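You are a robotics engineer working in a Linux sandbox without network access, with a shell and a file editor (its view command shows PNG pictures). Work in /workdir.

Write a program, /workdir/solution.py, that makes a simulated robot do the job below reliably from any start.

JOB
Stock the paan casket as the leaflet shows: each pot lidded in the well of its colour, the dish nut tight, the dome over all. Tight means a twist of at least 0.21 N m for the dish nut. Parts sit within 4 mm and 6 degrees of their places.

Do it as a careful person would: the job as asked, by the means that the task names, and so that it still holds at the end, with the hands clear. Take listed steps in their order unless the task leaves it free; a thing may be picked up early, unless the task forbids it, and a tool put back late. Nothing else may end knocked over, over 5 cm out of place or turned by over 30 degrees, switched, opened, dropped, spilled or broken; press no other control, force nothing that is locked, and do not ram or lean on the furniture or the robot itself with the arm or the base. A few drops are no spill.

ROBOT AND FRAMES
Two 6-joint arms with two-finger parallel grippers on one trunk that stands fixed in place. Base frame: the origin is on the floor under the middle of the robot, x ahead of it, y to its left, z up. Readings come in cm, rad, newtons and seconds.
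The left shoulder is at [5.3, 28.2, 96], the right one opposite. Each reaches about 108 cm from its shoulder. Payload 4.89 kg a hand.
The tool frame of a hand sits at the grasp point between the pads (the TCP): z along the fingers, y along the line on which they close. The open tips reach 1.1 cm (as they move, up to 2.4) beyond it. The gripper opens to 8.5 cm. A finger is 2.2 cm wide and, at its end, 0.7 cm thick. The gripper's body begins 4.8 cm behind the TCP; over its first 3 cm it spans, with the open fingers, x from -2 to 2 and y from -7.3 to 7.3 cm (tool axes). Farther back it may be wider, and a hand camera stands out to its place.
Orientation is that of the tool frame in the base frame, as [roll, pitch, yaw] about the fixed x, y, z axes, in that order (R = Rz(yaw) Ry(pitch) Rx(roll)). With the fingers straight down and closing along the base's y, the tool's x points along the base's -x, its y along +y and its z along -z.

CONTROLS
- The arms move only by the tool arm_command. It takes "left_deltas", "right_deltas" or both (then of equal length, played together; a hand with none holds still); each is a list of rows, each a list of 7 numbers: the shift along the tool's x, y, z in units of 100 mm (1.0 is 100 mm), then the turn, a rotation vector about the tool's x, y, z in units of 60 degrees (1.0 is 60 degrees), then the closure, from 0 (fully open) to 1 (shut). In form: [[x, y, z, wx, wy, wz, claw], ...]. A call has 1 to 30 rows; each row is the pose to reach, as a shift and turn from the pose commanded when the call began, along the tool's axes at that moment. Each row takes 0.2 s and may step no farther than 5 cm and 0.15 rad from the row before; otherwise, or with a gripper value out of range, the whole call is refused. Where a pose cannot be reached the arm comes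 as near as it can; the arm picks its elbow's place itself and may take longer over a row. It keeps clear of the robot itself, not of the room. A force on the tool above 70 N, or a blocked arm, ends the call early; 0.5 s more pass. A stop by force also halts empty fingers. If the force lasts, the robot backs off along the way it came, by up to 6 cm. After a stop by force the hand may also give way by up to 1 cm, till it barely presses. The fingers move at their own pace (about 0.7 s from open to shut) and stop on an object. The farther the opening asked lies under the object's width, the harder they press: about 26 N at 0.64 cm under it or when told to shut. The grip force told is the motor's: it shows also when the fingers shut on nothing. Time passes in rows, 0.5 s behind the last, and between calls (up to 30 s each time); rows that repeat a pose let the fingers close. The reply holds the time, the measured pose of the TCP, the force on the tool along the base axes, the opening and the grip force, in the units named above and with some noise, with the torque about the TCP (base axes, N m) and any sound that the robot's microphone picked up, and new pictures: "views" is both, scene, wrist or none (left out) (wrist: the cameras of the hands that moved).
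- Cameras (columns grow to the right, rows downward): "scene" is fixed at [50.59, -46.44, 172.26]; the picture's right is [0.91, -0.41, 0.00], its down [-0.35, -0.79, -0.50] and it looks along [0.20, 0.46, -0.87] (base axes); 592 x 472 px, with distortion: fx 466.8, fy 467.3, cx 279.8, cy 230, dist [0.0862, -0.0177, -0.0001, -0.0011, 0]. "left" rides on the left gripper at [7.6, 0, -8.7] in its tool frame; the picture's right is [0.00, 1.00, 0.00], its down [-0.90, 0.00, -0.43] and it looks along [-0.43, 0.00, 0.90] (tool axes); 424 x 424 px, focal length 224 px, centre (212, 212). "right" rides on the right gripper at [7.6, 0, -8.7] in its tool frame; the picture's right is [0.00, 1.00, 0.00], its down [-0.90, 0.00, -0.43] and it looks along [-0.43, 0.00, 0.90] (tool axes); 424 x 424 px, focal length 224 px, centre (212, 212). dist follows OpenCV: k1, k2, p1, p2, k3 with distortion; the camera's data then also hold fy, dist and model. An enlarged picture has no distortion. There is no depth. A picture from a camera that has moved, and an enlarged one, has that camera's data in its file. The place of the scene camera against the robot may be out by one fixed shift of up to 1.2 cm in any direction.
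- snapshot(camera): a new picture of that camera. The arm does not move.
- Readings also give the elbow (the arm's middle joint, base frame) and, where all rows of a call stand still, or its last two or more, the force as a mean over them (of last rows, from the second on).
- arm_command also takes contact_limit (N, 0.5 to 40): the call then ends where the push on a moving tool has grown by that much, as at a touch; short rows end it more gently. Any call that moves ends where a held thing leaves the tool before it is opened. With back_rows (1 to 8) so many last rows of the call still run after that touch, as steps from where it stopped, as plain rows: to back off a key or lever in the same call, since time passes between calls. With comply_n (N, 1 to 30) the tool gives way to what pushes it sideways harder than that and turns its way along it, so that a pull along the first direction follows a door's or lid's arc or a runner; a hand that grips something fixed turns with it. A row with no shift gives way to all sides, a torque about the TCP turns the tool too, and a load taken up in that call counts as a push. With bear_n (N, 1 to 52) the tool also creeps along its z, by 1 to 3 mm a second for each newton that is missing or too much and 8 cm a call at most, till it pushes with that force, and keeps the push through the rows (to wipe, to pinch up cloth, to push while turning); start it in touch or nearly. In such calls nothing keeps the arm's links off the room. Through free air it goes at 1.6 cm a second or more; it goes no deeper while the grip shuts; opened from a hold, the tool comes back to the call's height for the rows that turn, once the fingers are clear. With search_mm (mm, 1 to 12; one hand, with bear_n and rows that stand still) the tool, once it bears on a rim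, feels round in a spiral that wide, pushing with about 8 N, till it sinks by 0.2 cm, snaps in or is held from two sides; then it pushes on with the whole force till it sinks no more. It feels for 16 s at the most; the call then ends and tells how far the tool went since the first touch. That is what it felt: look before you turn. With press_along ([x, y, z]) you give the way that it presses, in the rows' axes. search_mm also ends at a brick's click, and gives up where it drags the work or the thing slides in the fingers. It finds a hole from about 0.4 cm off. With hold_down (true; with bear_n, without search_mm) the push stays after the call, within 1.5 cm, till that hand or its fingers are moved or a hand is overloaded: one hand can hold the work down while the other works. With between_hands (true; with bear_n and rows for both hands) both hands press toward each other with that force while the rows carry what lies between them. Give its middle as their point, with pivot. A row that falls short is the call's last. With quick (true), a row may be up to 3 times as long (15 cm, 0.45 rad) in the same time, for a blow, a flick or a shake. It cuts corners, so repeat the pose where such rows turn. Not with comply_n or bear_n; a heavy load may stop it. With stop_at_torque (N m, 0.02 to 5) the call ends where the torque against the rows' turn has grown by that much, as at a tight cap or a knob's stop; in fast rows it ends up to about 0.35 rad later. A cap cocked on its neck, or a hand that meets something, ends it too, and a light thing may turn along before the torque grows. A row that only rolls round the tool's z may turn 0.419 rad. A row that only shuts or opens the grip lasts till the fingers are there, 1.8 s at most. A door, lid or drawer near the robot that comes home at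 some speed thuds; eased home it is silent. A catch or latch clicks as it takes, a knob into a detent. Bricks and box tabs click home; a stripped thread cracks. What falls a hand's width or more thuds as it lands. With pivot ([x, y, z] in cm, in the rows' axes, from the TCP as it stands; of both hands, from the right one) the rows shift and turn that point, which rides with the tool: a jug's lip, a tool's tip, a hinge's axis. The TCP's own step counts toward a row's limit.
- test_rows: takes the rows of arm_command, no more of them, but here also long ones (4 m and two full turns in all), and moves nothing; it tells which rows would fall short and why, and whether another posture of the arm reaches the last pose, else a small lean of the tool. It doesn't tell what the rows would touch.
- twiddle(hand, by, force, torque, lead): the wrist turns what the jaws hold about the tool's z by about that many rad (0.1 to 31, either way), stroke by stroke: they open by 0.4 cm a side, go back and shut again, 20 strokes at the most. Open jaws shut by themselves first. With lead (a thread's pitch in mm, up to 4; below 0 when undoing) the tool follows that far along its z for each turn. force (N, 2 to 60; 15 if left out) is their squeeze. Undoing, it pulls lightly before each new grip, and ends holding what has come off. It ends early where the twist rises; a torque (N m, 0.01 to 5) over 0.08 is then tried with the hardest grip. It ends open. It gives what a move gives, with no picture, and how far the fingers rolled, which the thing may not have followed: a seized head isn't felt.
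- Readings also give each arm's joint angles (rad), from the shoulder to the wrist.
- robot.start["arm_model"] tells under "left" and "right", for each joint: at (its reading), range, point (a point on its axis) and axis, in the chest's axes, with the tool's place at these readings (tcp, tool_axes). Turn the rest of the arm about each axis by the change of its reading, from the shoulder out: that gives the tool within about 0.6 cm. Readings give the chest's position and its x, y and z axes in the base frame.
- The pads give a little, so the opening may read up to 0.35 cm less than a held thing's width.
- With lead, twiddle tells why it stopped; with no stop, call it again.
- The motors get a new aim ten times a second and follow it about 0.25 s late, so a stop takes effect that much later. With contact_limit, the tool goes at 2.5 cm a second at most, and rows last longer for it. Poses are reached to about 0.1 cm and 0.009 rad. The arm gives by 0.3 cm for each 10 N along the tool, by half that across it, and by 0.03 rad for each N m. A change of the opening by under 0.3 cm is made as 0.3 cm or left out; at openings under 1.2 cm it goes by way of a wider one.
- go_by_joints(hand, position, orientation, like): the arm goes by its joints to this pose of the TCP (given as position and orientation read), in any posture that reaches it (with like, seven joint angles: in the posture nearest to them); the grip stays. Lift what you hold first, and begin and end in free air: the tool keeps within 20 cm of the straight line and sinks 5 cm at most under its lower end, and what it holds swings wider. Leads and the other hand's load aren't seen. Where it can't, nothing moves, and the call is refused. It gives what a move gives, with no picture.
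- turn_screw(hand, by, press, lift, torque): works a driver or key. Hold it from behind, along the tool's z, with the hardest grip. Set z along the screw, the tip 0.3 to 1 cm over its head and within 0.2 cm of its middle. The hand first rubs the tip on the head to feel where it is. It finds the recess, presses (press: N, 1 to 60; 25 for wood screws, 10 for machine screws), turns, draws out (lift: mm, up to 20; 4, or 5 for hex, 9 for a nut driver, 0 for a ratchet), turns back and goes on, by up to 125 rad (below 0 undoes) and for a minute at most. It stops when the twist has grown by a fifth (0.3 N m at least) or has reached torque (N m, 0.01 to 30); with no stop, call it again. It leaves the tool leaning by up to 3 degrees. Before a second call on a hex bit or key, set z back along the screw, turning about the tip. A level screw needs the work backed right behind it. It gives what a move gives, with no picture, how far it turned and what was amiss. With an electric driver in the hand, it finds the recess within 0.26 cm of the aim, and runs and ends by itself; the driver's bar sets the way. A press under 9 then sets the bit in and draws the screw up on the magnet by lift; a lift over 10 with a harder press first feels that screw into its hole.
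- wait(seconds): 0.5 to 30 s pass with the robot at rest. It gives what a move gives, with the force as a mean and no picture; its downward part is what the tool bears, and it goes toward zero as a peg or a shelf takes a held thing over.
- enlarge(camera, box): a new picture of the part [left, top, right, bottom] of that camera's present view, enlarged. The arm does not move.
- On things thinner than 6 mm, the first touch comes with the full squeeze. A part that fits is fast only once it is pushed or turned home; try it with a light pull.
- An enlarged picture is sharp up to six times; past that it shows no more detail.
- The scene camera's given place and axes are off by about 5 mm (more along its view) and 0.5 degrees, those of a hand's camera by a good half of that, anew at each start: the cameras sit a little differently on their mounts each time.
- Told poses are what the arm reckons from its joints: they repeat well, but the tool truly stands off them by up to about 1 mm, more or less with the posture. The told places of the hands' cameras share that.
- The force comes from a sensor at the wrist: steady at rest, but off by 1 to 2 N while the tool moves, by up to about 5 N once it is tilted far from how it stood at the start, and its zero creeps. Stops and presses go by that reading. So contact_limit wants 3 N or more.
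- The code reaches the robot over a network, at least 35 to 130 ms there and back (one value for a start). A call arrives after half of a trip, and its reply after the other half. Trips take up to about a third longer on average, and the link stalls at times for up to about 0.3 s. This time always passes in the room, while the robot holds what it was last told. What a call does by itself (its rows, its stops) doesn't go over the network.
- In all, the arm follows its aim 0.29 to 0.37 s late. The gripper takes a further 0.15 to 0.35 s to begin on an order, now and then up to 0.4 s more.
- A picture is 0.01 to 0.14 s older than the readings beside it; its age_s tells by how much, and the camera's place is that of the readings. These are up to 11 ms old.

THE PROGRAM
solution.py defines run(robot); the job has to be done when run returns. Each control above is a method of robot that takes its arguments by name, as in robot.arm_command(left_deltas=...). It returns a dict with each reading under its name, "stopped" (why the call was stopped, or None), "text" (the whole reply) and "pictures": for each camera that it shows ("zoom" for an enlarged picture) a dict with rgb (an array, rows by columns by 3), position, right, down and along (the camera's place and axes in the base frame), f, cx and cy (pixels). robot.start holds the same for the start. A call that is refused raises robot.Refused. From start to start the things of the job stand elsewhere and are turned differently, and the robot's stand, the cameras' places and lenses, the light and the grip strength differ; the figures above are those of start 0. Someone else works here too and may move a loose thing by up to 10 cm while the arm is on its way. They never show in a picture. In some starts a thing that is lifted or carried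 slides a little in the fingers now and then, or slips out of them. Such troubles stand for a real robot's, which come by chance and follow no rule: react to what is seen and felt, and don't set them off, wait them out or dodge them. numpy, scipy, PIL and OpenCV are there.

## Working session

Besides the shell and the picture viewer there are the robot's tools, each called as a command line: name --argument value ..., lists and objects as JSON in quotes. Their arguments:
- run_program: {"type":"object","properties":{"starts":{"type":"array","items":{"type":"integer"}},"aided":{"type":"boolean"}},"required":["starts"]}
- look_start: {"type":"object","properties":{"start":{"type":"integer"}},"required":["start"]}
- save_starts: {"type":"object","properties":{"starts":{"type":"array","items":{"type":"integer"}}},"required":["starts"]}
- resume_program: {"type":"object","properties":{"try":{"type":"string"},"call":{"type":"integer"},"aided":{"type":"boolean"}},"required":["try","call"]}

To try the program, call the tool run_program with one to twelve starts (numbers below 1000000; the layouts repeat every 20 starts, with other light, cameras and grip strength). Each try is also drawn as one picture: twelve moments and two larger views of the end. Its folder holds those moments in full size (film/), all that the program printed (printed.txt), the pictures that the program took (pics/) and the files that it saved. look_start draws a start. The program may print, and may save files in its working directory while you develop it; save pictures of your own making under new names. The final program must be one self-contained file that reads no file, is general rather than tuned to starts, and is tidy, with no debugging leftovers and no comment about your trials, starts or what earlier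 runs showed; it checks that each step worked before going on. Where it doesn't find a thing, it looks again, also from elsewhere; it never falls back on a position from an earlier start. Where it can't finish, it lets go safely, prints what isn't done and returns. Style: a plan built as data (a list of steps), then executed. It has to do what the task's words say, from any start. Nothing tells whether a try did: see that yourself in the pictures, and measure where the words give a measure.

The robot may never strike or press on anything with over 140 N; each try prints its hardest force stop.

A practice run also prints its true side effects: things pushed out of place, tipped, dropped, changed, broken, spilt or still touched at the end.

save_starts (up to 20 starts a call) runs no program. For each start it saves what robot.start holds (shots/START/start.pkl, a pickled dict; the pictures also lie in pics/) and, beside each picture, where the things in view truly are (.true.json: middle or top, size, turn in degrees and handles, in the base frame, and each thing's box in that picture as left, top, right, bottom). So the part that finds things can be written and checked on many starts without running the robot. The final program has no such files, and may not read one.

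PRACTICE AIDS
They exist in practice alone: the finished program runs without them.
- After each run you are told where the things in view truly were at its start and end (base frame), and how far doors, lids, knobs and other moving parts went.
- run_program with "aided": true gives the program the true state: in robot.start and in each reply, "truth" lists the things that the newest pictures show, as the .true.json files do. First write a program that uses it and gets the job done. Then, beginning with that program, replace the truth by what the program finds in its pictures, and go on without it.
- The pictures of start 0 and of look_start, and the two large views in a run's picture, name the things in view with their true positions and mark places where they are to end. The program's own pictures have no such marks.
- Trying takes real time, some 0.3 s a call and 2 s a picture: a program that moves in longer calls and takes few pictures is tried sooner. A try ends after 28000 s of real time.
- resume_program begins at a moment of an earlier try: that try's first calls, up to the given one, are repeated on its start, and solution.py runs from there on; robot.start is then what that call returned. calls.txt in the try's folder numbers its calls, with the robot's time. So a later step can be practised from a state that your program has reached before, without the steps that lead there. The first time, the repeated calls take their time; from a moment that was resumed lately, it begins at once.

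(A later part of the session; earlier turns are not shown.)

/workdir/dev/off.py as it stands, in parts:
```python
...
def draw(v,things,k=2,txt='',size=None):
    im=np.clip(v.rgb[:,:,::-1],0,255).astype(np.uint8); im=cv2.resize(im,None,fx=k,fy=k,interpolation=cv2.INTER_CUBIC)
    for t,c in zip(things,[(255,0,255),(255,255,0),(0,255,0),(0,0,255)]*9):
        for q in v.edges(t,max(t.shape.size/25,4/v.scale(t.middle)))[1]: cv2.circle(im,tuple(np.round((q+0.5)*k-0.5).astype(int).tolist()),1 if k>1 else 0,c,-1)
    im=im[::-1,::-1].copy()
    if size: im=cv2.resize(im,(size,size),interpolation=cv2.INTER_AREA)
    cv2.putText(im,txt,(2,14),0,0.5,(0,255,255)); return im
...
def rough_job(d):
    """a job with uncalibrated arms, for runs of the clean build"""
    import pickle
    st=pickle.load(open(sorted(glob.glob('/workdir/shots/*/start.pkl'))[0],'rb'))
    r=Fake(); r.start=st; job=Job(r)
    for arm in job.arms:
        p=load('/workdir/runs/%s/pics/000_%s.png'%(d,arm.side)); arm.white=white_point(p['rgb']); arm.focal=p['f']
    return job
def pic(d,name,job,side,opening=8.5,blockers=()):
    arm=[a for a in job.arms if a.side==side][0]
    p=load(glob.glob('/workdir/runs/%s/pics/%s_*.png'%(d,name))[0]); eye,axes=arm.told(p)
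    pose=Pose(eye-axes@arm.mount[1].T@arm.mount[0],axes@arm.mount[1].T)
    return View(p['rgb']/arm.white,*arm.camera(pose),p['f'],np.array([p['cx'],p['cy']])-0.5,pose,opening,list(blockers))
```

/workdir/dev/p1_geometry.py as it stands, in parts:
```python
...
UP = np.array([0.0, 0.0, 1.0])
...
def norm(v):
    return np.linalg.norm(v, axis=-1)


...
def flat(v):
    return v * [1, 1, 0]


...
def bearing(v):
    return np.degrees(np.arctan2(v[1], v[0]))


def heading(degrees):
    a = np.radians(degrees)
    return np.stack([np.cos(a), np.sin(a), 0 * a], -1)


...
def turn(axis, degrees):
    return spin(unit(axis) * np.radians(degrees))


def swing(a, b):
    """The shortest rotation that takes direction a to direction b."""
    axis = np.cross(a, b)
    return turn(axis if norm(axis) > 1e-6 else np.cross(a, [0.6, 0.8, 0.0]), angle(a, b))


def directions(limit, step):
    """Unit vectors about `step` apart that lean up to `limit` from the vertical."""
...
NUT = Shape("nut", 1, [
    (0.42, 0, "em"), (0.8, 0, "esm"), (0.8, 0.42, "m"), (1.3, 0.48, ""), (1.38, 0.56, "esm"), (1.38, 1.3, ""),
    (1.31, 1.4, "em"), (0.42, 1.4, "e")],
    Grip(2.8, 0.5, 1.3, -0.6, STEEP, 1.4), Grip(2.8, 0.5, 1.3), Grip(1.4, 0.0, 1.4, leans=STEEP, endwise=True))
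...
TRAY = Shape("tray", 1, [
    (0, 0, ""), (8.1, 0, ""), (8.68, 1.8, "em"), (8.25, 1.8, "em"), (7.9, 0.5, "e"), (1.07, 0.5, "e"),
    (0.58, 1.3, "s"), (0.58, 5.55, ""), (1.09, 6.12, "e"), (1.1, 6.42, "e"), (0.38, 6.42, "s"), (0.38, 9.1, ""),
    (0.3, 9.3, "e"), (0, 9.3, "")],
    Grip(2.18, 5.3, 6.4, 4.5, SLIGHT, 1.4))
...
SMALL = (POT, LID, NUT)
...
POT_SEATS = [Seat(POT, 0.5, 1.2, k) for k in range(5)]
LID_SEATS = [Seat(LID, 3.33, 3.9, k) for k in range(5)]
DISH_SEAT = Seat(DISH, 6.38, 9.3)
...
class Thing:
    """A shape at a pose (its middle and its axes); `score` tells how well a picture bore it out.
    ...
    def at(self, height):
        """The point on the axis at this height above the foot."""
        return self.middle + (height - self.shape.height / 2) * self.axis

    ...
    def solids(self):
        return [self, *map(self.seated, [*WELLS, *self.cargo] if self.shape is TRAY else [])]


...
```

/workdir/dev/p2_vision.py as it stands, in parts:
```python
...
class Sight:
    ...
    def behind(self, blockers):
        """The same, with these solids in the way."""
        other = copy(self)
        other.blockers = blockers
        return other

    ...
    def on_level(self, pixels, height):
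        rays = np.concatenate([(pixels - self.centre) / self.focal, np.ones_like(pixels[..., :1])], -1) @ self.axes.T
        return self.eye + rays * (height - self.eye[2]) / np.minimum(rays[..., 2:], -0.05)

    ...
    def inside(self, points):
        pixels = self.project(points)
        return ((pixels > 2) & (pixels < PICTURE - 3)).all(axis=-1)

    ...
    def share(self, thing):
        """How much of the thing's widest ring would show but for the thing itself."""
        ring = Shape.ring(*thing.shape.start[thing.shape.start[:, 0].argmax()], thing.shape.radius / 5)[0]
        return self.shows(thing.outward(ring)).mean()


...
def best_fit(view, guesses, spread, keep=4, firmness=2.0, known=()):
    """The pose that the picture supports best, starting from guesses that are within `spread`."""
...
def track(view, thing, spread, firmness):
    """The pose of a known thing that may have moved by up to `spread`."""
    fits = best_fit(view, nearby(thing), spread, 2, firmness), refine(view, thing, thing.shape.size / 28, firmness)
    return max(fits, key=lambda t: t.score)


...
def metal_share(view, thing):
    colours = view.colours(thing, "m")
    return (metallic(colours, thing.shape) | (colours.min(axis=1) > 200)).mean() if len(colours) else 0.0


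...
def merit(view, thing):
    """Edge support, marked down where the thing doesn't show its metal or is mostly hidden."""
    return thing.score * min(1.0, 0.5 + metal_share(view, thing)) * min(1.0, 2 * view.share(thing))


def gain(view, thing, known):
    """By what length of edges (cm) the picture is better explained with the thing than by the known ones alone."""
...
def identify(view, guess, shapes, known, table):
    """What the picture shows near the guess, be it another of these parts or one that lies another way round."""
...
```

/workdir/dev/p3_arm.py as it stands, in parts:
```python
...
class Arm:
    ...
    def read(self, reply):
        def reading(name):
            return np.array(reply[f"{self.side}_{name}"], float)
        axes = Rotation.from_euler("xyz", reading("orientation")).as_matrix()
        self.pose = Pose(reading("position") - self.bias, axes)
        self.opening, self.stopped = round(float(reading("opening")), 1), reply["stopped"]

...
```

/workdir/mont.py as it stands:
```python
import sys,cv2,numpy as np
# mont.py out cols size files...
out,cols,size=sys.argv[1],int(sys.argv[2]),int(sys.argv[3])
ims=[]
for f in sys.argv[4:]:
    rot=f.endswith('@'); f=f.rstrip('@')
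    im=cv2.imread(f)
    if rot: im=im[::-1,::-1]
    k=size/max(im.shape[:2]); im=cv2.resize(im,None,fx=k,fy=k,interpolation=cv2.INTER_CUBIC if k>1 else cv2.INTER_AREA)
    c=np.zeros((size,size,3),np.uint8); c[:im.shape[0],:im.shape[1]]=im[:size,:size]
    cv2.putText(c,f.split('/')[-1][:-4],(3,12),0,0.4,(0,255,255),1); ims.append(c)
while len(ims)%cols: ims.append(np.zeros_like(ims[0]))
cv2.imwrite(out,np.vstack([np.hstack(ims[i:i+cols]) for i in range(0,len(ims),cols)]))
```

```bash
cd /workdir/runs/032_start3021; for n in 405_zoom 406_zoom 410_zoom 411_zoom 413_right 415_zoom 422_zoom 425_zoom 426_zoom 428_zoom 432_zoom 433_zoom 436_zoom 437_zoom 442_left 444_left 446_left 456_right 458_zoom 460_right; do echo $n $(cut -c1-140 pics/$n.json); done; cd /workdir/dev; ./py ../mont.py /tmp/m1.png 5 300 $(for n in 413_right 415_zoom 422_zoom 425_zoom 426_zoom 428_zoom 432_zoom 433_zoom 436_zoom 437_zoom 442_left 444_left 446_left 456_right 458_zoom; do echo ../runs/032_start3021/pics/$n.png; done)
```

```text
405_zoom {"position": [73.53, 2.89, 93.96], "right": [-0.4107, 0.9117, -0.0014], "down": [0.8218, 0.3709, 0.4327], "along": [0.395, 0.1765, -0.9016],
406_zoom {"position": [73.53, 2.89, 93.96], "right": [-0.4106, 0.9118, -0.0015], "down": [0.8218, 0.3709, 0.4326], "along": [0.395, 0.1764, -0.9016],
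410_zoom {"position": [73.54, 2.87, 100.75], "right": [-0.4109, 0.9116, -0.0017], "down": [0.8248, 0.3725, 0.4252], "along": [0.3883, 0.1733, -0.9051
411_zoom {"position": [73.54, 2.87, 100.75], "right": [-0.4109, 0.9116, -0.0017], "down": [0.8248, 0.3725, 0.4252], "along": [0.3883, 0.1734, -0.905]
413_right {"position": [69.17, -2.02, 121.8], "right": [0.0, 1.0, -0.0009], "down": [0.8606, 0.0004, 0.5093], "along": [0.5093, -0.0008, -0.8606], "f"
415_zoom {"position": [80.77, -6.81, 97.82], "right": [-0.9661, 0.0357, -0.2556], "down": [0.0577, 0.9952, -0.079], "along": [0.2516, -0.0911, -0.963
422_zoom {"position": [82.53, -11.37, 101.23], "right": [-0.9652, 0.0373, -0.259], "down": [0.0583, 0.9956, -0.074], "along": [0.2551, -0.0865, -0.96
425_zoom {"position": [67.63, 0.71, 86.58], "right": [-0.3781, 0.924, -0.0572], "down": [0.0711, 0.0905, 0.9934], "along": [0.923, 0.3715, -0.0998],
426_zoom {"position": [67.63, 0.72, 86.59], "right": [-0.3781, 0.924, -0.0572], "down": [0.071, 0.0905, 0.9934], "along": [0.923, 0.3716, -0.0997], "
428_zoom {"position": [67.87, 0.62, 86.29], "right": [-0.3766, 0.9253, -0.0449], "down": [0.0507, 0.069, 0.9963], "along": [0.925, 0.3729, -0.0729],
432_zoom {"position": [67.57, 0.29, 84.02], "right": [-0.3936, 0.9184, -0.0398], "down": [0.0473, 0.0634, 0.9969], "along": [0.918, 0.3905, -0.0684],
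433_zoom {"position": [67.57, 0.28, 84.02], "right": [-0.3939, 0.9183, -0.0393], "down": [0.0474, 0.063, 0.9969], "along": [0.9179, 0.3908, -0.0683],
436_zoom {"position": [66.86, 3.92, 86.14], "right": [-0.1365, 0.9899, -0.0368], "down": [0.0577, 0.0451, 0.9973], "along": [0.989, 0.134, -0.0633],
437_zoom {"position": [66.86, 3.92, 86.14], "right": [-0.1365, 0.9899, -0.0369], "down": [0.0577, 0.0451, 0.9973], "along": [0.989, 0.134, -0.0633],
442_left {"position": [63.28, 16.5, 120.49], "right": [0.2586, 0.966, -0.0022], "down": [0.7895, -0.21, 0.5766], "along": [0.5566, -0.1508, -0.817],
444_left {"position": [49.19, 16.67, 120.33], "right": [0.2585, 0.9659, 0.0032], "down": [0.7849, -0.2119, 0.5823], "along": [0.5631, -0.1481, -0.813
446_left {"position": [73.19, 16.47, 120.44], "right": [0.2589, 0.9659, 0.003], "down": [0.7847, -0.2121, 0.5825], "along": [0.5633, -0.1484, -0.8128
456_right {"position": [63.32, -4.72, 120.5], "right": [-0.2559, 0.9667, 0.0042], "down": [0.7884, 0.2063, 0.5795], "along": [0.5592, 0.1516, -0.815],
458_zoom {"position": [66.62, -27.37, 111.72], "right": [-0.0235, 0.9997, -0.0058], "down": [0.7949, 0.0223, 0.6064], "along": [0.6062, 0.0096, -0.79
460_right {"position": [69.21, -2.06, 121.84], "right": [0.0059, 1.0, 0.0048], "down": [0.861, -0.0076, 0.5084], "along": [0.5084, 0.001, -0.8611], "f
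```

View /tmp/m1.png

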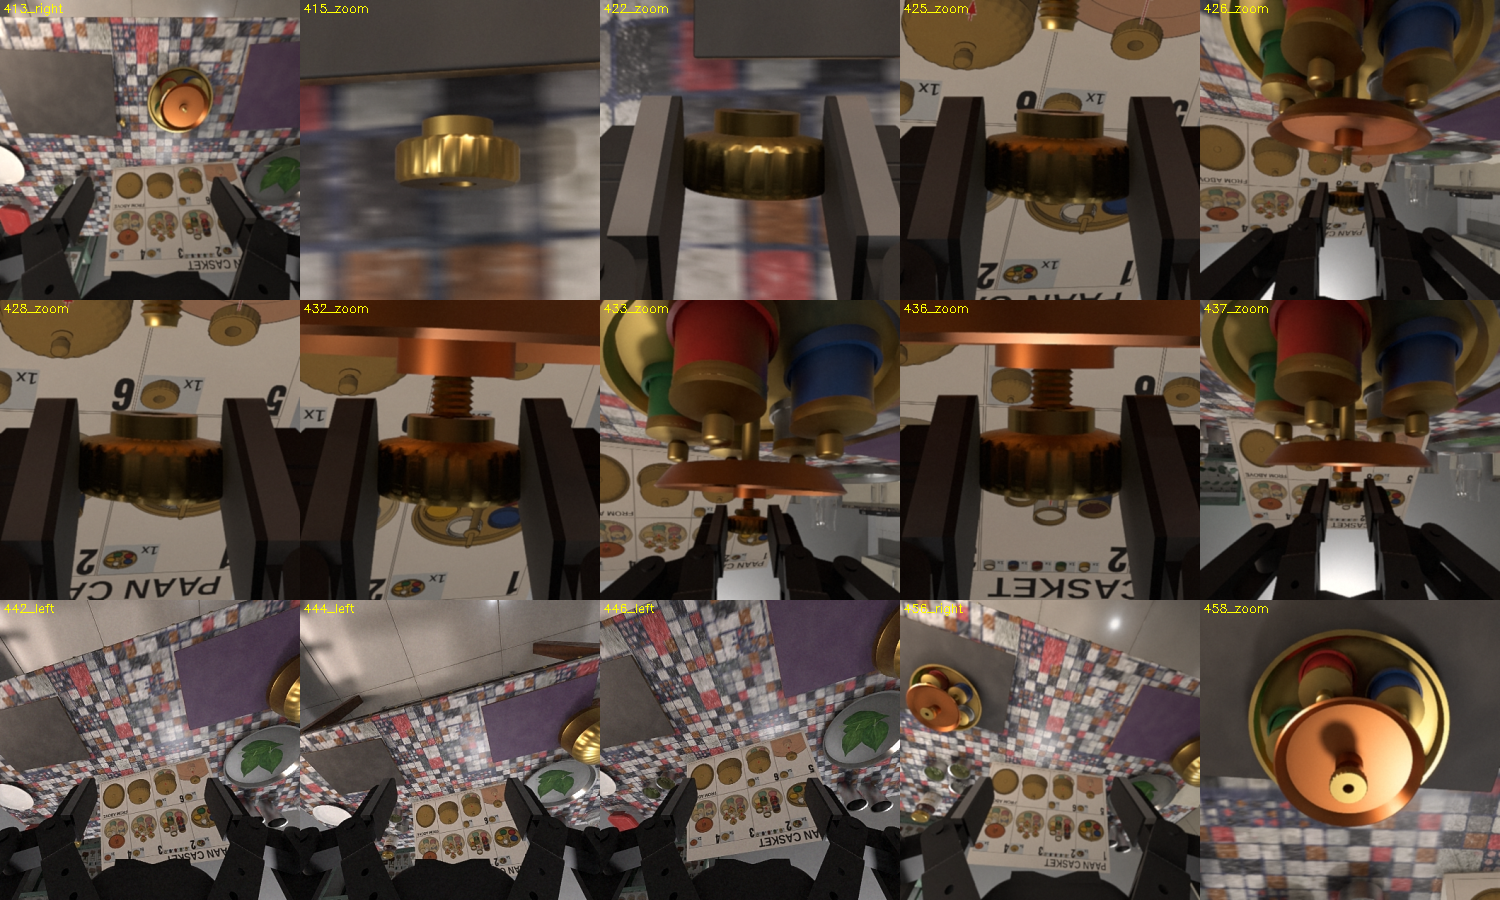

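```bash
cd /workdir/dev; cat off.py; cat mkd.sh; ls; ls ../shots | head -30 | tr '\n' ' '; cd ../runs/032_start3021; ls pics | grep png | awk -F_ '$1>=490' | tr '\n' ' '
```

```text
# offline access to the pictures of a run
import sys,glob,pickle,json,os,time
for _f in ('p1_geometry.py','p2_vision.py','p3_arm.py','p4_job.py'): exec(open('/workdir/dev/'+_f).read())
from util import load,tile
np.set_printoptions(precision=2,suppress=True,linewidth=200)
def state(path):
    class U(pickle.Unpickler):
        def persistent_load(s,i): return None if i=='robot' else globals()[i] if i[0].isupper() else globals()[i.upper()]
        def find_class(s,m,n):
            return globals()[n] if n in('Job','Arm','Thing','Pose','Seat','Grip','View') else super().find_class(m,n)
    return U(open(path,'rb')).load()[0]
class Run:
    def __init__(s,d):
        s.d=d='/workdir/runs/'+d
        calls=[l.split() for l in open(d+'/calls.txt') if l[0].isdigit()]
        s.nums=[int(c[0]) for c in calls if c[3] in('enlarge','snapshot')]
        s.files=[f for f in sorted(glob.glob(d+'/pics/*.png'),key=lambda f:int(os.path.basename(f).split('_')[0])) if not os.path.basename(f).startswith('000')]
        s.states={int(f.split('_')[-2]):f for f in glob.glob(d+'/state_*.pkl')}
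    def job(s,n): return state(s.states[max(k for k in s.states if k<=n)])
    def view(s,n,side,opening=8.5,job=None):
        job=job or s.job(n); arm=[a for a in job.arms if a.side==side][0]
        p=load(s.files[s.nums.index(n)]); eye,axes=arm.told(p)
        pose=Pose(eye-axes@arm.mount[1].T@arm.mount[0],axes@arm.mount[1].T)
        return View(p['rgb']/arm.white,*arm.camera(pose),p['f'],np.array([p['cx'],p['cy']])-0.5,pose,opening,[])
def draw(v,things,k=2,txt='',size=None):
    im=np.clip(v.rgb[:,:,::-1],0,255).astype(np.uint8); im=cv2.resize(im,None,fx=k,fy=k,interpolation=cv2.INTER_CUBIC)
    for t,c in zip(things,[(255,0,255),(255,255,0),(0,255,0),(0,0,255)]*9):
        for q in v.edges(t,max(t.shape.size/25,4/v.scale(t.middle)))[1]: cv2.circle(im,tuple(np.round((q+0.5)*k-0.5).astype(int).tolist()),1 if k>1 else 0,c,-1)
    im=im[::-1,::-1].copy()
    if size: im=cv2.resize(im,(size,size),interpolation=cv2.INTER_AREA)
    cv2.putText(im,txt,(2,14),0,0.5,(0,255,255)); return im
class Fake:
    class Refused(Exception): pass
def rough_job(d):
    """a job with uncalibrated arms, for runs of the clean build"""
    import pickle
    st=pickle.load(open(sorted(glob.glob('/workdir/shots/*/start.pkl'))[0],'rb'))
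    r=Fake(); r.start=st; job=Job(r)
    for arm in job.arms:
        p=load('/workdir/runs/%s/pics/000_%s.png'%(d,arm.side)); arm.white=white_point(p['rgb']); arm.focal=p['f']
    return job
def pic(d,name,job,side,opening=8.5,blockers=()):
    arm=[a for a in job.arms if a.side==side][0]
    p=load(glob.glob('/workdir/runs/%s/pics/%s_*.png'%(d,name))[0]); eye,axes=arm.told(p)
    pose=Pose(eye-axes@arm.mount[1].T@arm.mount[0],axes@arm.mount[1].T)
    return View(p['rgb']/arm.white,*arm.camera(pose),p['f'],np.array([p['cx'],p['cy']])-0.5,pose,opening,list(blockers))
#!/bin/bash
# development build; arguments are extra python lines
cd /workdir/dev; cat p1_geometry.py p2_vision.py p3_arm.py p4_job.py dbg.py > /workdir/solution.py
for l in "$@"; do echo "$l" >> /workdir/solution.py; done
python -m py_compile /workdir/solution.py
a1.py
a2.py
a3.py
aid.py
b1.py
base.py
cams.pkl
dbg.py
dims.py
e1.py
e2.py
e3.py
e4.py
e5.py
exp1.py
fits.pkl
fits_tray.pkl
lg
mk.sh
mkd.sh
off.py
old
p1_geometry.py
p2_vision.py
p3_arm.py
p4_job.py
py
sub.py
t1.py
t2.py
t3.py
t4.py
t5.py
t6.py
t7.py
t8.py
t9.py
util.py
v.py
x1.py
0 1 10 11 12 13 14 15 16 17 18 19 2 3 4 5 6 7 8 9 492_right.png 494_zoom.png 496_zoom.png 497_zoom.png 499_right.png 501_zoom.png 503_right.png 504_zoom.png 505_zoom.png 506_zoom.png 507_zoom.png 508_zoom.png 512_zoom.png 517_zoom.png 519_zoom.png 521_zoom.png 523_zoom.png 527_zoom.png 529_zoom.png 531_zoom.png 533_zoom.png 537_zoom.png 539_zoom.png 543_zoom.png 545_zoom.png 547_zoom.png 549_zoom.png 552_zoom.png 555_zoom.png 557_zoom.png 560_zoom.png 563_zoom.png 566_zoom.png 569_zoom.png 572_zoom.png 574_zoom.png 576_zoom.png 578_zoom.png 581_zoom.png 583_zoom.png 585_zoom.png 587_zoom.png 589_zoom.png 592_zoom.png 595_zoom.png 597_zoom.png 601_zoom.png 603_zoom.png 606_zoom.png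 608_zoom.png 613_zoom.png 615_zoom.png 618_zoom.png 620_zoom.png 622_zoom.png 624_zoom.png 626_zoom.png 630_zoom.png 632_zoom.png 634_zoom.png 636_zoom.png 639_right.png 641_zoom.png 644_right.png 645_zoom.png 646_zoom.png 647_zoom.png 648_zoom.png 649_zoom.png 652_zoom.png 654_zoom.png 658_zoom.png 660_zoom.png 662_zoom.png 665_zoom.png 668_zoom.png 670_zoom.png 672_zoom.png 674_zoom.png 676_zoom.png 678_zoom.png 681_zoom.png 683_zoom.png 687_zoom.png 689_zoom.png 692_zoom.png 695_zoom.png 697_zoom.png 699_zoom.png 701_zoom.png 705_zoom.png 708_zoom.png 711_zoom.png 714_zoom.png 716_zoom.png 719_zoom.png 721_zoom.png 723_zoom.png 725_zoom.png 727_zoom.png 730_zoom.png 732_zoom.png 734_zoom.png 740_zoom.png 742_zoom.png 744_zoom.png 746_zoom.png 749_zoom.png 751_zoom.png 754_zoom.png 756_zoom.png 758_zoom.png 760_zoom.png 762_zoom.png 764_zoom.png 766_zoom.png 
```

```bash
cd /workdir/dev; cat dbg*.py 2>/dev/null | head -220
```

```text
# ================================================================ development harness
import pickle, time, os, traceback
_LOG=open('log.txt','w',buffering=1); _S=dict(t=0.,n=0,truth=[],pic=0,step='',depth=0,job=None,drops=0)
np.set_printoptions(precision=2,suppress=True,linewidth=200)
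def log(*a): print('%6.1f #%d'%(_S['t'],_S['n']),' '*_S['depth'],*a,file=_LOG)
_NAMES={'tray':'tray','dome':'casket dome','dish':'leaf dish','nut':'dish nut','lid':'pot lid','pot':' pot'}
def _true(t):
    c=[x for x in _S['truth'] if x['name'].endswith(_NAMES[t.shape.name])]
    if not c: return ''
    x=min(c,key=lambda x:norm(np.array(x['centre'])-t.middle))
    return ' | err %s tilt %s %s'%(t.middle-x['centre'],x['tilt'],x['name'][:6] if t.shape is POT else 'yaw %s'%x['yaw'] if t.shape is TRAY else '')
def fmt(x):
    if isinstance(x,Thing): return '<%s %s t%.0f s%.2f%s>'%(x.shape.name,x.middle,x.tilt,x.score,'' if x.colour is None or x.shape is TRAY else ' c%s'%x.colour)
    if isinstance(x,Pose): return '(%s yaw%.0f lean%.0f)'%(x.tcp,bearing(-x.axes[:,0]),angle(x.axes[:,2],-UP))
    if isinstance(x,Grasp): return '{%s %s w%.1f lean%d bite%.1f}'%(x.arm.side,fmt(x.pose),x.grip.width,x.lean,x.bite)
    if isinstance(x,Arm): return x.side
    if isinstance(x,Seat): return 'seat:%s%s'%(x.shape.name,'' if x.well is None else x.well)
    if isinstance(x,(list,tuple)): return '['+' '.join(map(fmt,x))+']'
    if isinstance(x,(View,Room)): return '.'
    if isinstance(x,float): return '%.2f'%x
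    return str(x)
def _save(view,things,tag):
    im=np.clip(view.rgb[:,:,::-1],0,255).astype(np.uint8).copy()
    for t in things:
        for q in view.edges(t,max(t.shape.size/25,5/view.scale(t.middle)))[1]: cv2.circle(im,tuple(np.round(q).astype(int).tolist()),0,(255,0,255),-1)
    im=im[::-1,::-1].copy(); cv2.putText(im,'%d %s %s'%(_S['n'],tag,' '.join('%.2f'%t.score for t in things[:6])),(2,14),0,0.5,(0,255,255))
    cv2.imwrite('v%04d_%s.jpg'%(_S['n'],tag),im)
class _Robot:
    def __init__(s,r): s.r=r; s.start=r.start; s.Refused=r.Refused
    def __getattr__(s,name):
        f=getattr(s.r,name)
        def g(**kw):
            if _S['n']>globals().get('MAXCALLS',1000) or time.process_time()>globals().get('MAXCPU',900): raise RuntimeError('dev budget spent')
            r=f(**kw); _S['n']+=1; _S['t']=r.get('time_s',_S['t'])
            if r.get('pictures') and 'truth' in r: _S['truth']=r['truth']
            opts={k:v for k,v in kw.items() if not k.endswith('deltas') and k not in('camera','box')}
            if r['stopped'] or opts:
                sd=kw.get('hand') or ('left' if 'left_deltas' in kw else 'right')
                extra=[l[:170] for l in r['text'].split('\n') if l and not l.startswith(('left','right','chest','time_s','stopped'))]
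                log('  .',name,fmt(list(opts.items())),r[sd+'_position'],'F',r[sd+'_wrist_force'],'T',r[sd+'_wrist_torque'],'o',r[sd+'_opening'],(r['stopped'] or '')[:110],extra or '')
            elif 'text' in r and any(w in r['text'] for w in('thud','click','crack','sound')): log('  SOUND',[l for l in r['text'].split('\n') if any(w in l for w in('thud','click','crack','sound'))])
            return r
        return g
def _wrap(name,pre=True):
    f=getattr(Job,name)
    def g(self,*a,**k):
        if pre: log('>',name,*map(fmt,a))
        _S['depth']+=1; t0=time.process_time()
        try: r=f(self,*a,**k)
        finally: _S['depth']-=1
        if name=='look_at':
            _save(r[0],[r[1]],r[1].shape.name); log('look',a[0].side,fmt(r[1]),'moved',r[1].middle-a[1].middle,_true(r[1]))
        elif name=='look_at_load':
            t=a[0].pose.carry(a[0].load); _save(_S['view'],[t],'load'); log('load',fmt(t),'in hand',a[0].load.middle,a[0].load.axis,'o',a[0].opening,_true(t))
        elif name in('scan','changes'): _save(_S['view' if name=='scan' else 'whole'],r,name); [log('  cand',fmt(t),_true(t)) for t in r]; log('  cpu %.1f'%(time.process_time()-t0))
        elif name=='inspect': log('  =',fmt(r),_true(r) if r else '')
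        elif name=='calibrate': m=[x for x in self.arms if x.side==a[0]][0].mount_error; log('  = mount',m[0],np.degrees(m[1]),'table %.2f'%self.table,self.tray.colour.ravel())
        elif name=='best_grasp': log('grasp',a[0].side,fmt(a[1]),fmt(r),'cpu %.1f'%(time.process_time()-t0))
        elif name in('line_up','thread_left'): log('  =',name,fmt(r))
        elif name=='lower': log('  = lower %.2f'%(a[0].pose.tcp[2]-a[1].tcp[2]))
        return r
    setattr(Job,name,g)
for _n in('find_tray','calibrate','scan','changes','inspect','pick','place','confirm','slide_tray','put_down','lay_aside','recover'): _wrap(_n)
for _n in('look_at','look_at_load','best_grasp','lower','line_up','thread_left'): _wrap(_n,False)
_identify=identify
def identify(view,*a):
    t0=time.process_time(); r=_identify(view,*a); _save(view,[r],'id'); log('identify',fmt(r),_true(r),'cpu %.0f'%(time.process_time()-t0)); return r
_changed=changed_spots
def changed_spots(view,before,*a):
    r=_changed(view,before,*a); _S['whole']=view; log('changed',fmt(r),'truth',[(x['name'],x['centre'],x['tilt']) for x in _S['truth'] if x['tilt']>35 and 'board' not in x['name']]); return r
_view=Arm.view
def _v(self,*a,**k): _S['view']=_view(self,*a,**k); return _S['view']
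Arm.view=_v
_set=Arm.set_opening
def _so(self,o): _set(self,o); log('  opening %.2f ->'%o,self.opening)
Arm.set_opening=_so
class _P(pickle.Pickler):
    def persistent_id(s,o):
        if isinstance(o,Shape): return o.name
        if isinstance(o,_Robot): return 'robot'
        if isinstance(o,type) and o.__name__ in('Job','Arm','Thing','Pose','Seat','Grip','View'): return o.__name__
def _dump(job,tag):
    with open('state_%d_%s.pkl'%(_S['n'],tag),'wb') as f: _P(f).dump((job,_S['number']))
def _load(path,robot):
    class U(pickle.Unpickler):
        def persistent_load(s,i): return robot if i=='robot' else globals()[i] if i[0].isupper() else globals()[i.upper()]
    return U(open(path,'rb')).load()
_stock=Job.take_stock
def _ts(self):
    _dump(self,'s%d'%_S['number'])
    return _stock(self)
Job.take_stock=_ts
def _ti(self,text):
    Exception.__init__(self,text); log('TROUBLE',text)
    if text.startswith('not found'): raise RuntimeError(text)
Trouble.__init__=_ti
# drops made on purpose, to practise the recovery
_travel=Job.travel
def _tr(self,arm,goal,opening=None):
    rng=_S['rng']; D=globals().get('DROPS',{})
    if arm.load and arm.load is not _S.get('decided') and norm(flat(goal.tcp-arm.pose.tcp))>8 and D.get(arm.load.shape.name,0)>_S.setdefault('d'+arm.load.shape.name,0) and rng.random()<(0.5 if arm.load.shape.count>1 else 1):
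        _S['d'+arm.load.shape.name]+=1
        t=rng.uniform(0.1,0.8) if rng.random()<0.4 else rng.uniform(0.8,1.0)
        tcp=arm.pose.tcp+t*(goal.tcp-arm.pose.tcp)+[*rng.normal(0,1,2),0]; tcp[2]=max(tcp[2],goal.tcp[2])
        lean=rng.uniform(0,35 if arm.load.shape in SMALL else 10)
        _travel(self,arm,arm.within_reach(Pose(tcp,turn(heading(rng.uniform(0,360)),lean)@goal.axes)))
        log('DROP ON PURPOSE',fmt(arm.pose.carry(arm.load)),'tray',self.tray.middle); print('drop',arm.load.shape.name,_S['n'])
        arm.set_opening(arm.opening+0.8); arm.set_opening(0)
        raise Trouble('dropped on purpose')
    return _travel(self,arm,goal,opening)
Job.travel=_tr
def run(robot):
    robot=_Robot(robot); first=0
    _S['rng']=np.random.default_rng(int(sum(p['rgb'].sum() for p in robot.start.get('pictures',{}).values()))+globals().get('SEED',0))
    if 'RESUME' in globals():
        job,first=_load(RESUME,robot); _S['n']=int(RESUME.split('_')[-2])
    else: job=Job(robot)
    try:
        for number,step in list(enumerate(PLAN))[first:globals().get('UNTIL',99)]:
            _S['number']=number; log('STEP',step.text); _dump(job,'s%d'%number)
            if not perform(job,step) and step.needed:
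                print('not done',step.text); perform(job,Step('let go',Job.stand_down,tries=1)); return
        print('done at',_S['t'],'s, calls',_S['n'],'cpu %.0f'%time.process_time())
    except Exception:
        log(traceback.format_exc()); print(traceback.format_exc()[-500:])
```

```bash
cd /workdir/dev; ./py ../mont.py /tmp/m2.png 6 260 $(for n in 494_zoom 501_zoom 504_zoom 519_zoom 523_zoom 529_zoom 533_zoom 539_zoom 545_zoom 549_zoom 572_zoom 576_zoom 581_zoom 585_zoom 589_zoom 595_zoom 601_zoom 606_zoom 613_zoom 618_zoom 622_zoom 626_zoom 632_zoom 636_zoom; do echo ../runs/032_start3021/pics/$n.png; done)
```

```text
(no output)
```

View /tmp/m2.png

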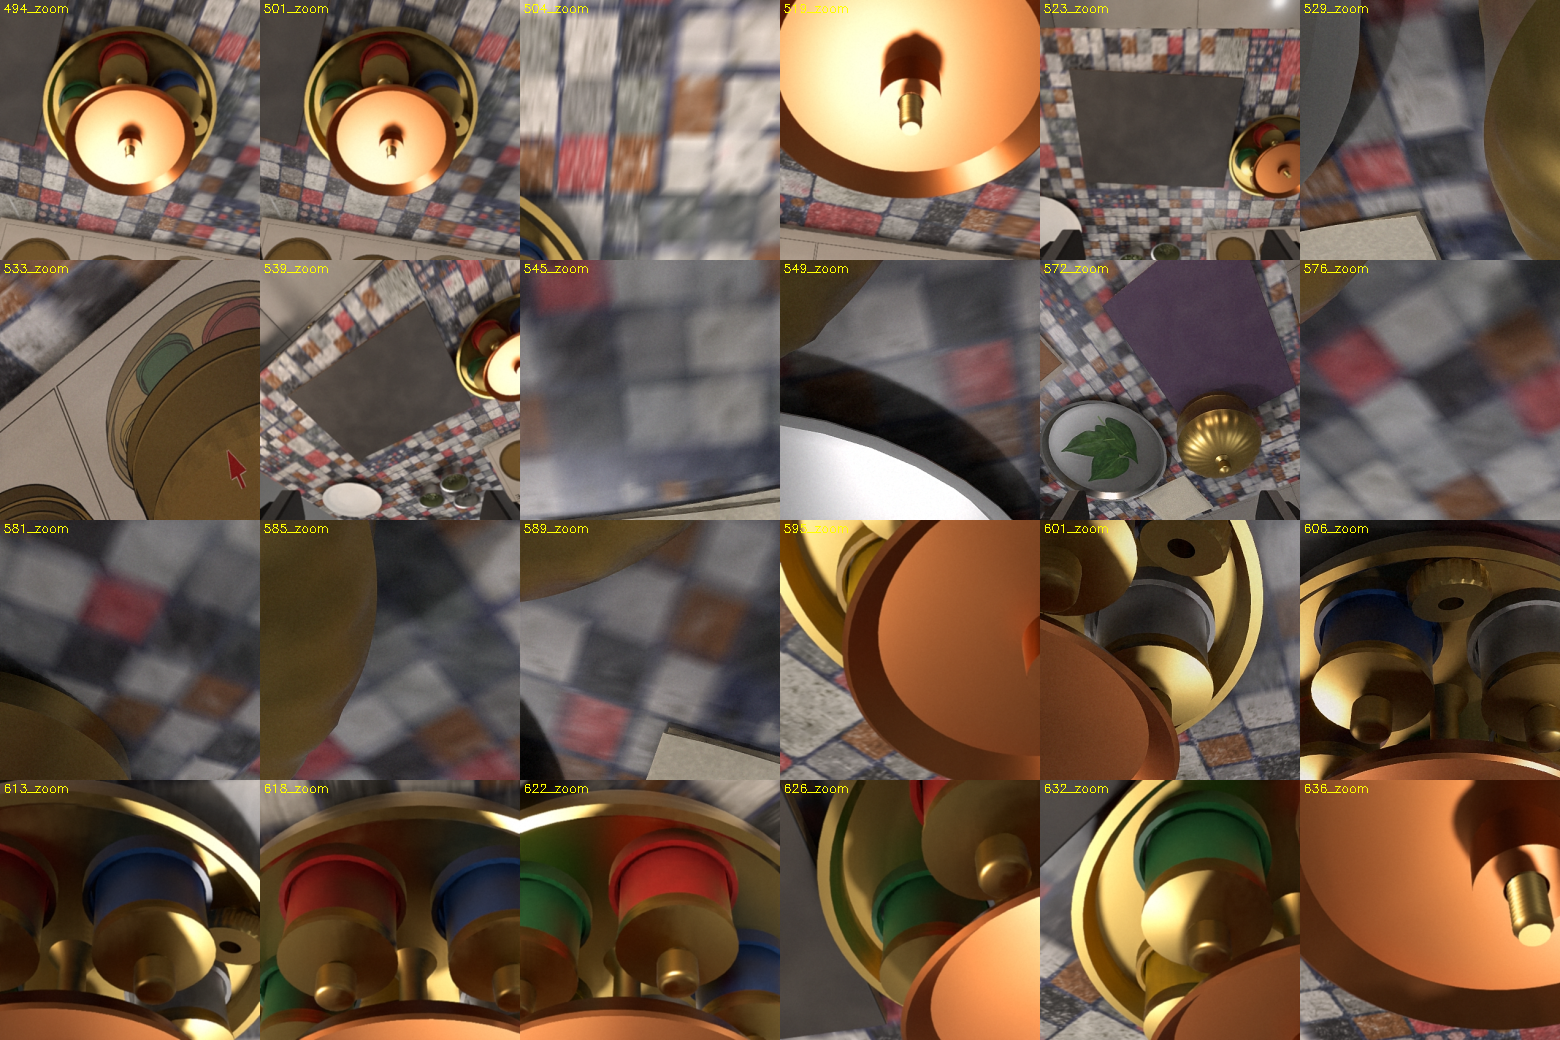

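```bash
cd /workdir/dev; cat > /tmp/n1.py <<'E'
exec(open('/workdir/dev/off.py').read())
d='032_start3021'; job=rough_job(d)
cargo=tuple(POT_SEATS+LID_SEATS+[DISH_SEAT])
v=pic(d,'501',job,'right')
table=76.0
best=None
for dz in (0,):
    g=[Thing(TRAY,np.array([83.8,-3.7,table+4.65]),turn(UP,y),cargo=cargo) for y in range(0,72,6)]
    t=best_fit(v,g,2.5,3,0.5); print(t.middle,t.score,bearing(t.axes[:,0]))
tray=t; table=t.bottom
ims=[draw(v,[t],1,size=424)]
for name in ('601','606','613'):
    v=pic(d,name,job,'right')
    tr=track(v,tray,0.8,3.0); print(name,'tray',tr.middle,tr.score)
    v=v.behind(tr.solids())
    centre=v.on_level(np.full(2,212.),table+3)
    print(' centre',centre, 'r',norm(flat(centre-tr.middle)))
    t0=time.time(); r=identify(v,Thing(NUT,centre),SMALL,[tr],table); print(' id',r.shape.name,r.middle,r.tilt,r.score,time.time()-t0)
    # by hand: in the gaps
    fits=[]
    for k in range(5):
        p=tr.at(1.6)+6.5*tr.axes@heading(72*k+36)
        if v.inside(p):
            gs=[Thing(NUT,p,swing(UP,a)) for a in directions(180,15)]
            f=best_fit(v,gs,1.0,6,0.7,[tr]); fits.append(f); print('  gap',k,f.middle,'r',norm(flat(f.middle-tr.middle)),f.tilt,f.score,merit(v,f),metal_share(v,f),v.share(f),gain(v,f,[tr]))
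    ims.append(draw(v,[r]+fits,1,size=424))
cv2.imwrite('/tmp/o.png',np.hstack(ims))
E
./py /tmp/n1.py
```

```text
[83.32 -3.62 81.36] 0.6256762054427311 59.850935150752136
601 tray [84.05 -3.67 80.72] 0.5158051665260275
 centre [85.36  1.72 79.71] r 5.542447292711068
 id nut [78.13  2.19 84.65] 66.90854689175092 0.4 15.809473037719727
  gap 0 [82.72  3.14 77.52] r 6.939935031239637 20.562969450256343 0.46755182205754353 0.46755182205754353 0.9867724867724867 0.5161290322580645 1.8764527381848373
  gap 4 [88.84 -0.51 77.67] r 5.734249161010746 75.0 0.0 0.0 0.0 0.0 0.0
606 tray [83.69 -3.63 81.2 ] 0.2495732464343162
 centre [82.12  1.92 79.71] r 5.771866792317652
 id lid [80.76  1.96 81.63] 80.7266460933266 0.34377866762325016 15.308326721191406
  gap 0 [82.58  2.76 77.36] r 6.4889099626440085 23.615738367203363 0.6185957314307745 0.6185957314307745 0.9375 0.6129032258064516 5.832483198943843
613 tray [83.26 -3.35 81.16] 0.4325010005197398
 centre [78.55 -0.11 79.71] r 5.718685845673755
 id nut [74.22  1.03 85.96] 71.63317140716923 0.35458267559417456 15.436595439910889
  gap 0 [82.06  3.45 77.84] r 6.898649924565709 23.84706833488179 0.5858720828586785 0.5858720828586785 0.9392405063291139 0.5161290322580645 3.681884900960277
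  gap 1 [75.65 -2.45 78.05] r 7.666562441111532 136.020316429206 0.23878501359158763 0.23878501359158763 0.5567970204841713 0.8387096774193549 -2.5993487387458925
```

View /tmp/o.png

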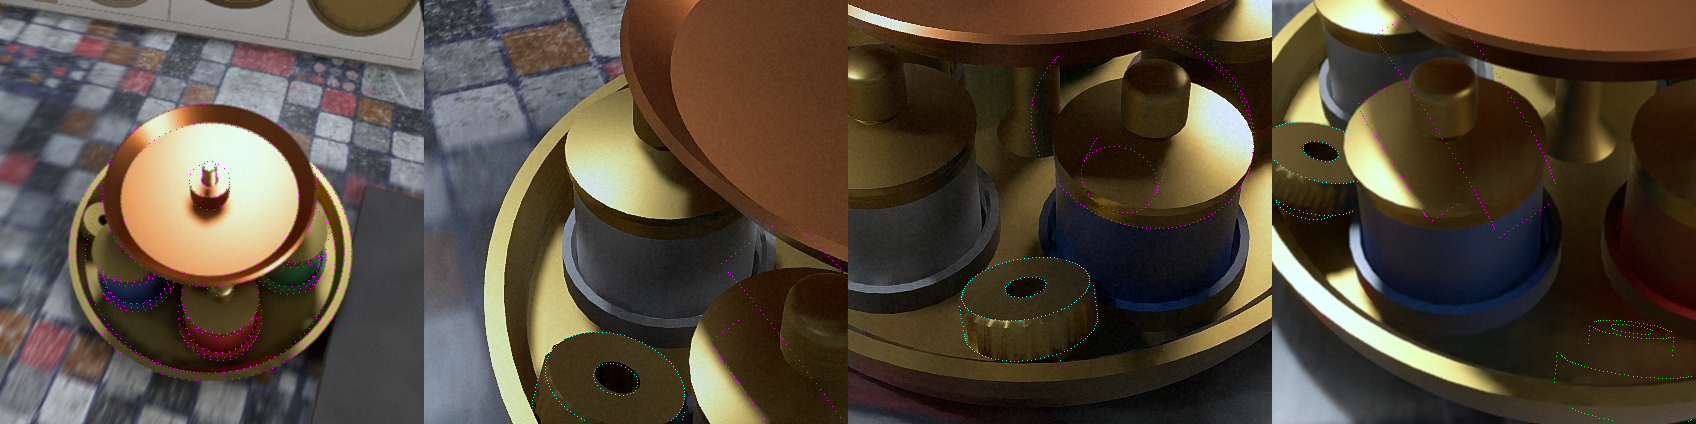

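```bash
cd /workdir/runs; ls -d 0[2-3]* | cut -d_ -f1 | uniq -c | tr '\n' ';'; echo; cat 02[0-9]*/printed.txt 03*/printed.txt | sed 's/^[^:]*: //' | sed 's/[0-9.]\+ cm/N cm/' | grep -v "^done at\|^drop" | sort | uniq -c | sort -rn | head -40; grep -h "= lower" 028*/log.txt | awk '{print $NF}' | sort -n | uniq -c | tr '\n' ';'
```

```text
     11 020;      1 021;     10 022;      1 023;      1 024;      1 025;      1 026;      1 027;     10 028;     10 029;      1 030;      1 031;     10 032;
     30 the nut can't be taken as it lies
     19 the casket is stocked and closed
     15 the fingers didn't close on a part N cm wide
      4 raise RuntimeError(text)
      4 not found: nut
      4 not done screw the nut on tight
      4 " + ", ".join(shape.name for shape in self.lacking()))
      4     ~~~~~~~~~~~~~~~^^
      4     return _stock(self)
      4           ~~~~~~~^^^^^^^^^^^^^^^^^^^^^^^^^^^^^^^^^^^^^^^^^^^^^^^^^^^^^^^^^^^^^^^^^^^
      4                                      ^^^^^^^^^^^^^^^^^^^^^^^^
      4 
      3 the tray isn't where it was
      3 the right arm fell short of its goal (stopped in row 6 (right hand): the held thing left the tool; the commanded pose is now the measured one)
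      3 the right arm fell short of its goal (stopped in row 15 (right hand): the held thing left the tool; the commanded pose is now the measured one)
      3 the lift was stopped (stopped in row 13 (right hand): the held thing left the tool; the commanded pose is now the measured one)
      3 k()
      2 the lift was stopped (stopped in row 7 (right hand): the held thing left the tool; the commanded pose is now the measured one)
      2 the lift was stopped (stopped in row 12 (left hand): the held thing left the tool; the commanded pose is now the measured one)
      2 the lift was stopped (stopped in row 11 (right hand): the held thing left the tool; the commanded pose is now the measured one)
      2 the lift was stopped (stopped in row 11 (left hand): the held thing left the tool; the commanded pose is now the measured one)
      1 the tray isn't to be seen
      1 the tray didn't slide to where it should
      1 the right arm fell short of its goal (stopped in row 23 (right hand): the held thing left the tool; the commanded pose is now the measured one)
      1 the right arm fell short of its goal (stopped in row 10 (right hand): the held thing left the tool; the commanded pose is now the measured one)
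      1 the nut isn't on the post
      1 the lift was stopped (stopped in row 9 (right hand): the held thing left the tool; the commanded pose is now the measured one)
      1 the lift was stopped (stopped in row 9 (left hand): the held thing left the tool; the commanded pose is now the measured one)
      1 the lift was stopped (stopped in row 8 (right hand): the held thing left the tool; the commanded pose is now the measured one)
      1 the lift was stopped (stopped in row 8 (left hand): the held thing left the tool; the commanded pose is now the measured one)
      1 the lift was stopped (stopped in row 6 (left hand): the held thing left the tool; the commanded pose is now the measured one)
      1 the lift was stopped (stopped in row 13 (left hand): the held thing left the tool; the commanded pose is now the measured one)
      1 the lift was stopped (stopped in row 12 (right hand): the held thing left the tool; the commanded pose is now the measured one)
      1 the lift was stopped (stopped in row 10 (right hand): the held thing left the tool; the commanded pose is now the measured one)
      1 the lid doesn't show in the fingers
      1 the lid doesn't go into its place
      1 the lid can't be set down as it is held
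      1 the left arm fell short of its goal (stopped in row 11 (left hand): the held thing left the tool; the commanded pose is now the measured one)
      1 the fingers met something on their way
      1 the dome doesn't sit in its place
      1 -0.34;      1 -0.26;      1 -0.23;      1 -0.20;      1 -0.18;      1 -0.17;      2 -0.16;      2 -0.15;      3 -0.14;      2 -0.13;      4 -0.12;      4 -0.11;      2 -0.10;     10 -0.09;      3 -0.08;      9 -0.07;      9 -0.06;     10 -0.05;     11 -0.04;     13 -0.03;     10 -0.02;      9 -0.01;      2 -0.00;      4 0.01;      4 0.02;      3 0.03;      2 0.04;      1 0.12;      1 0.14;
```

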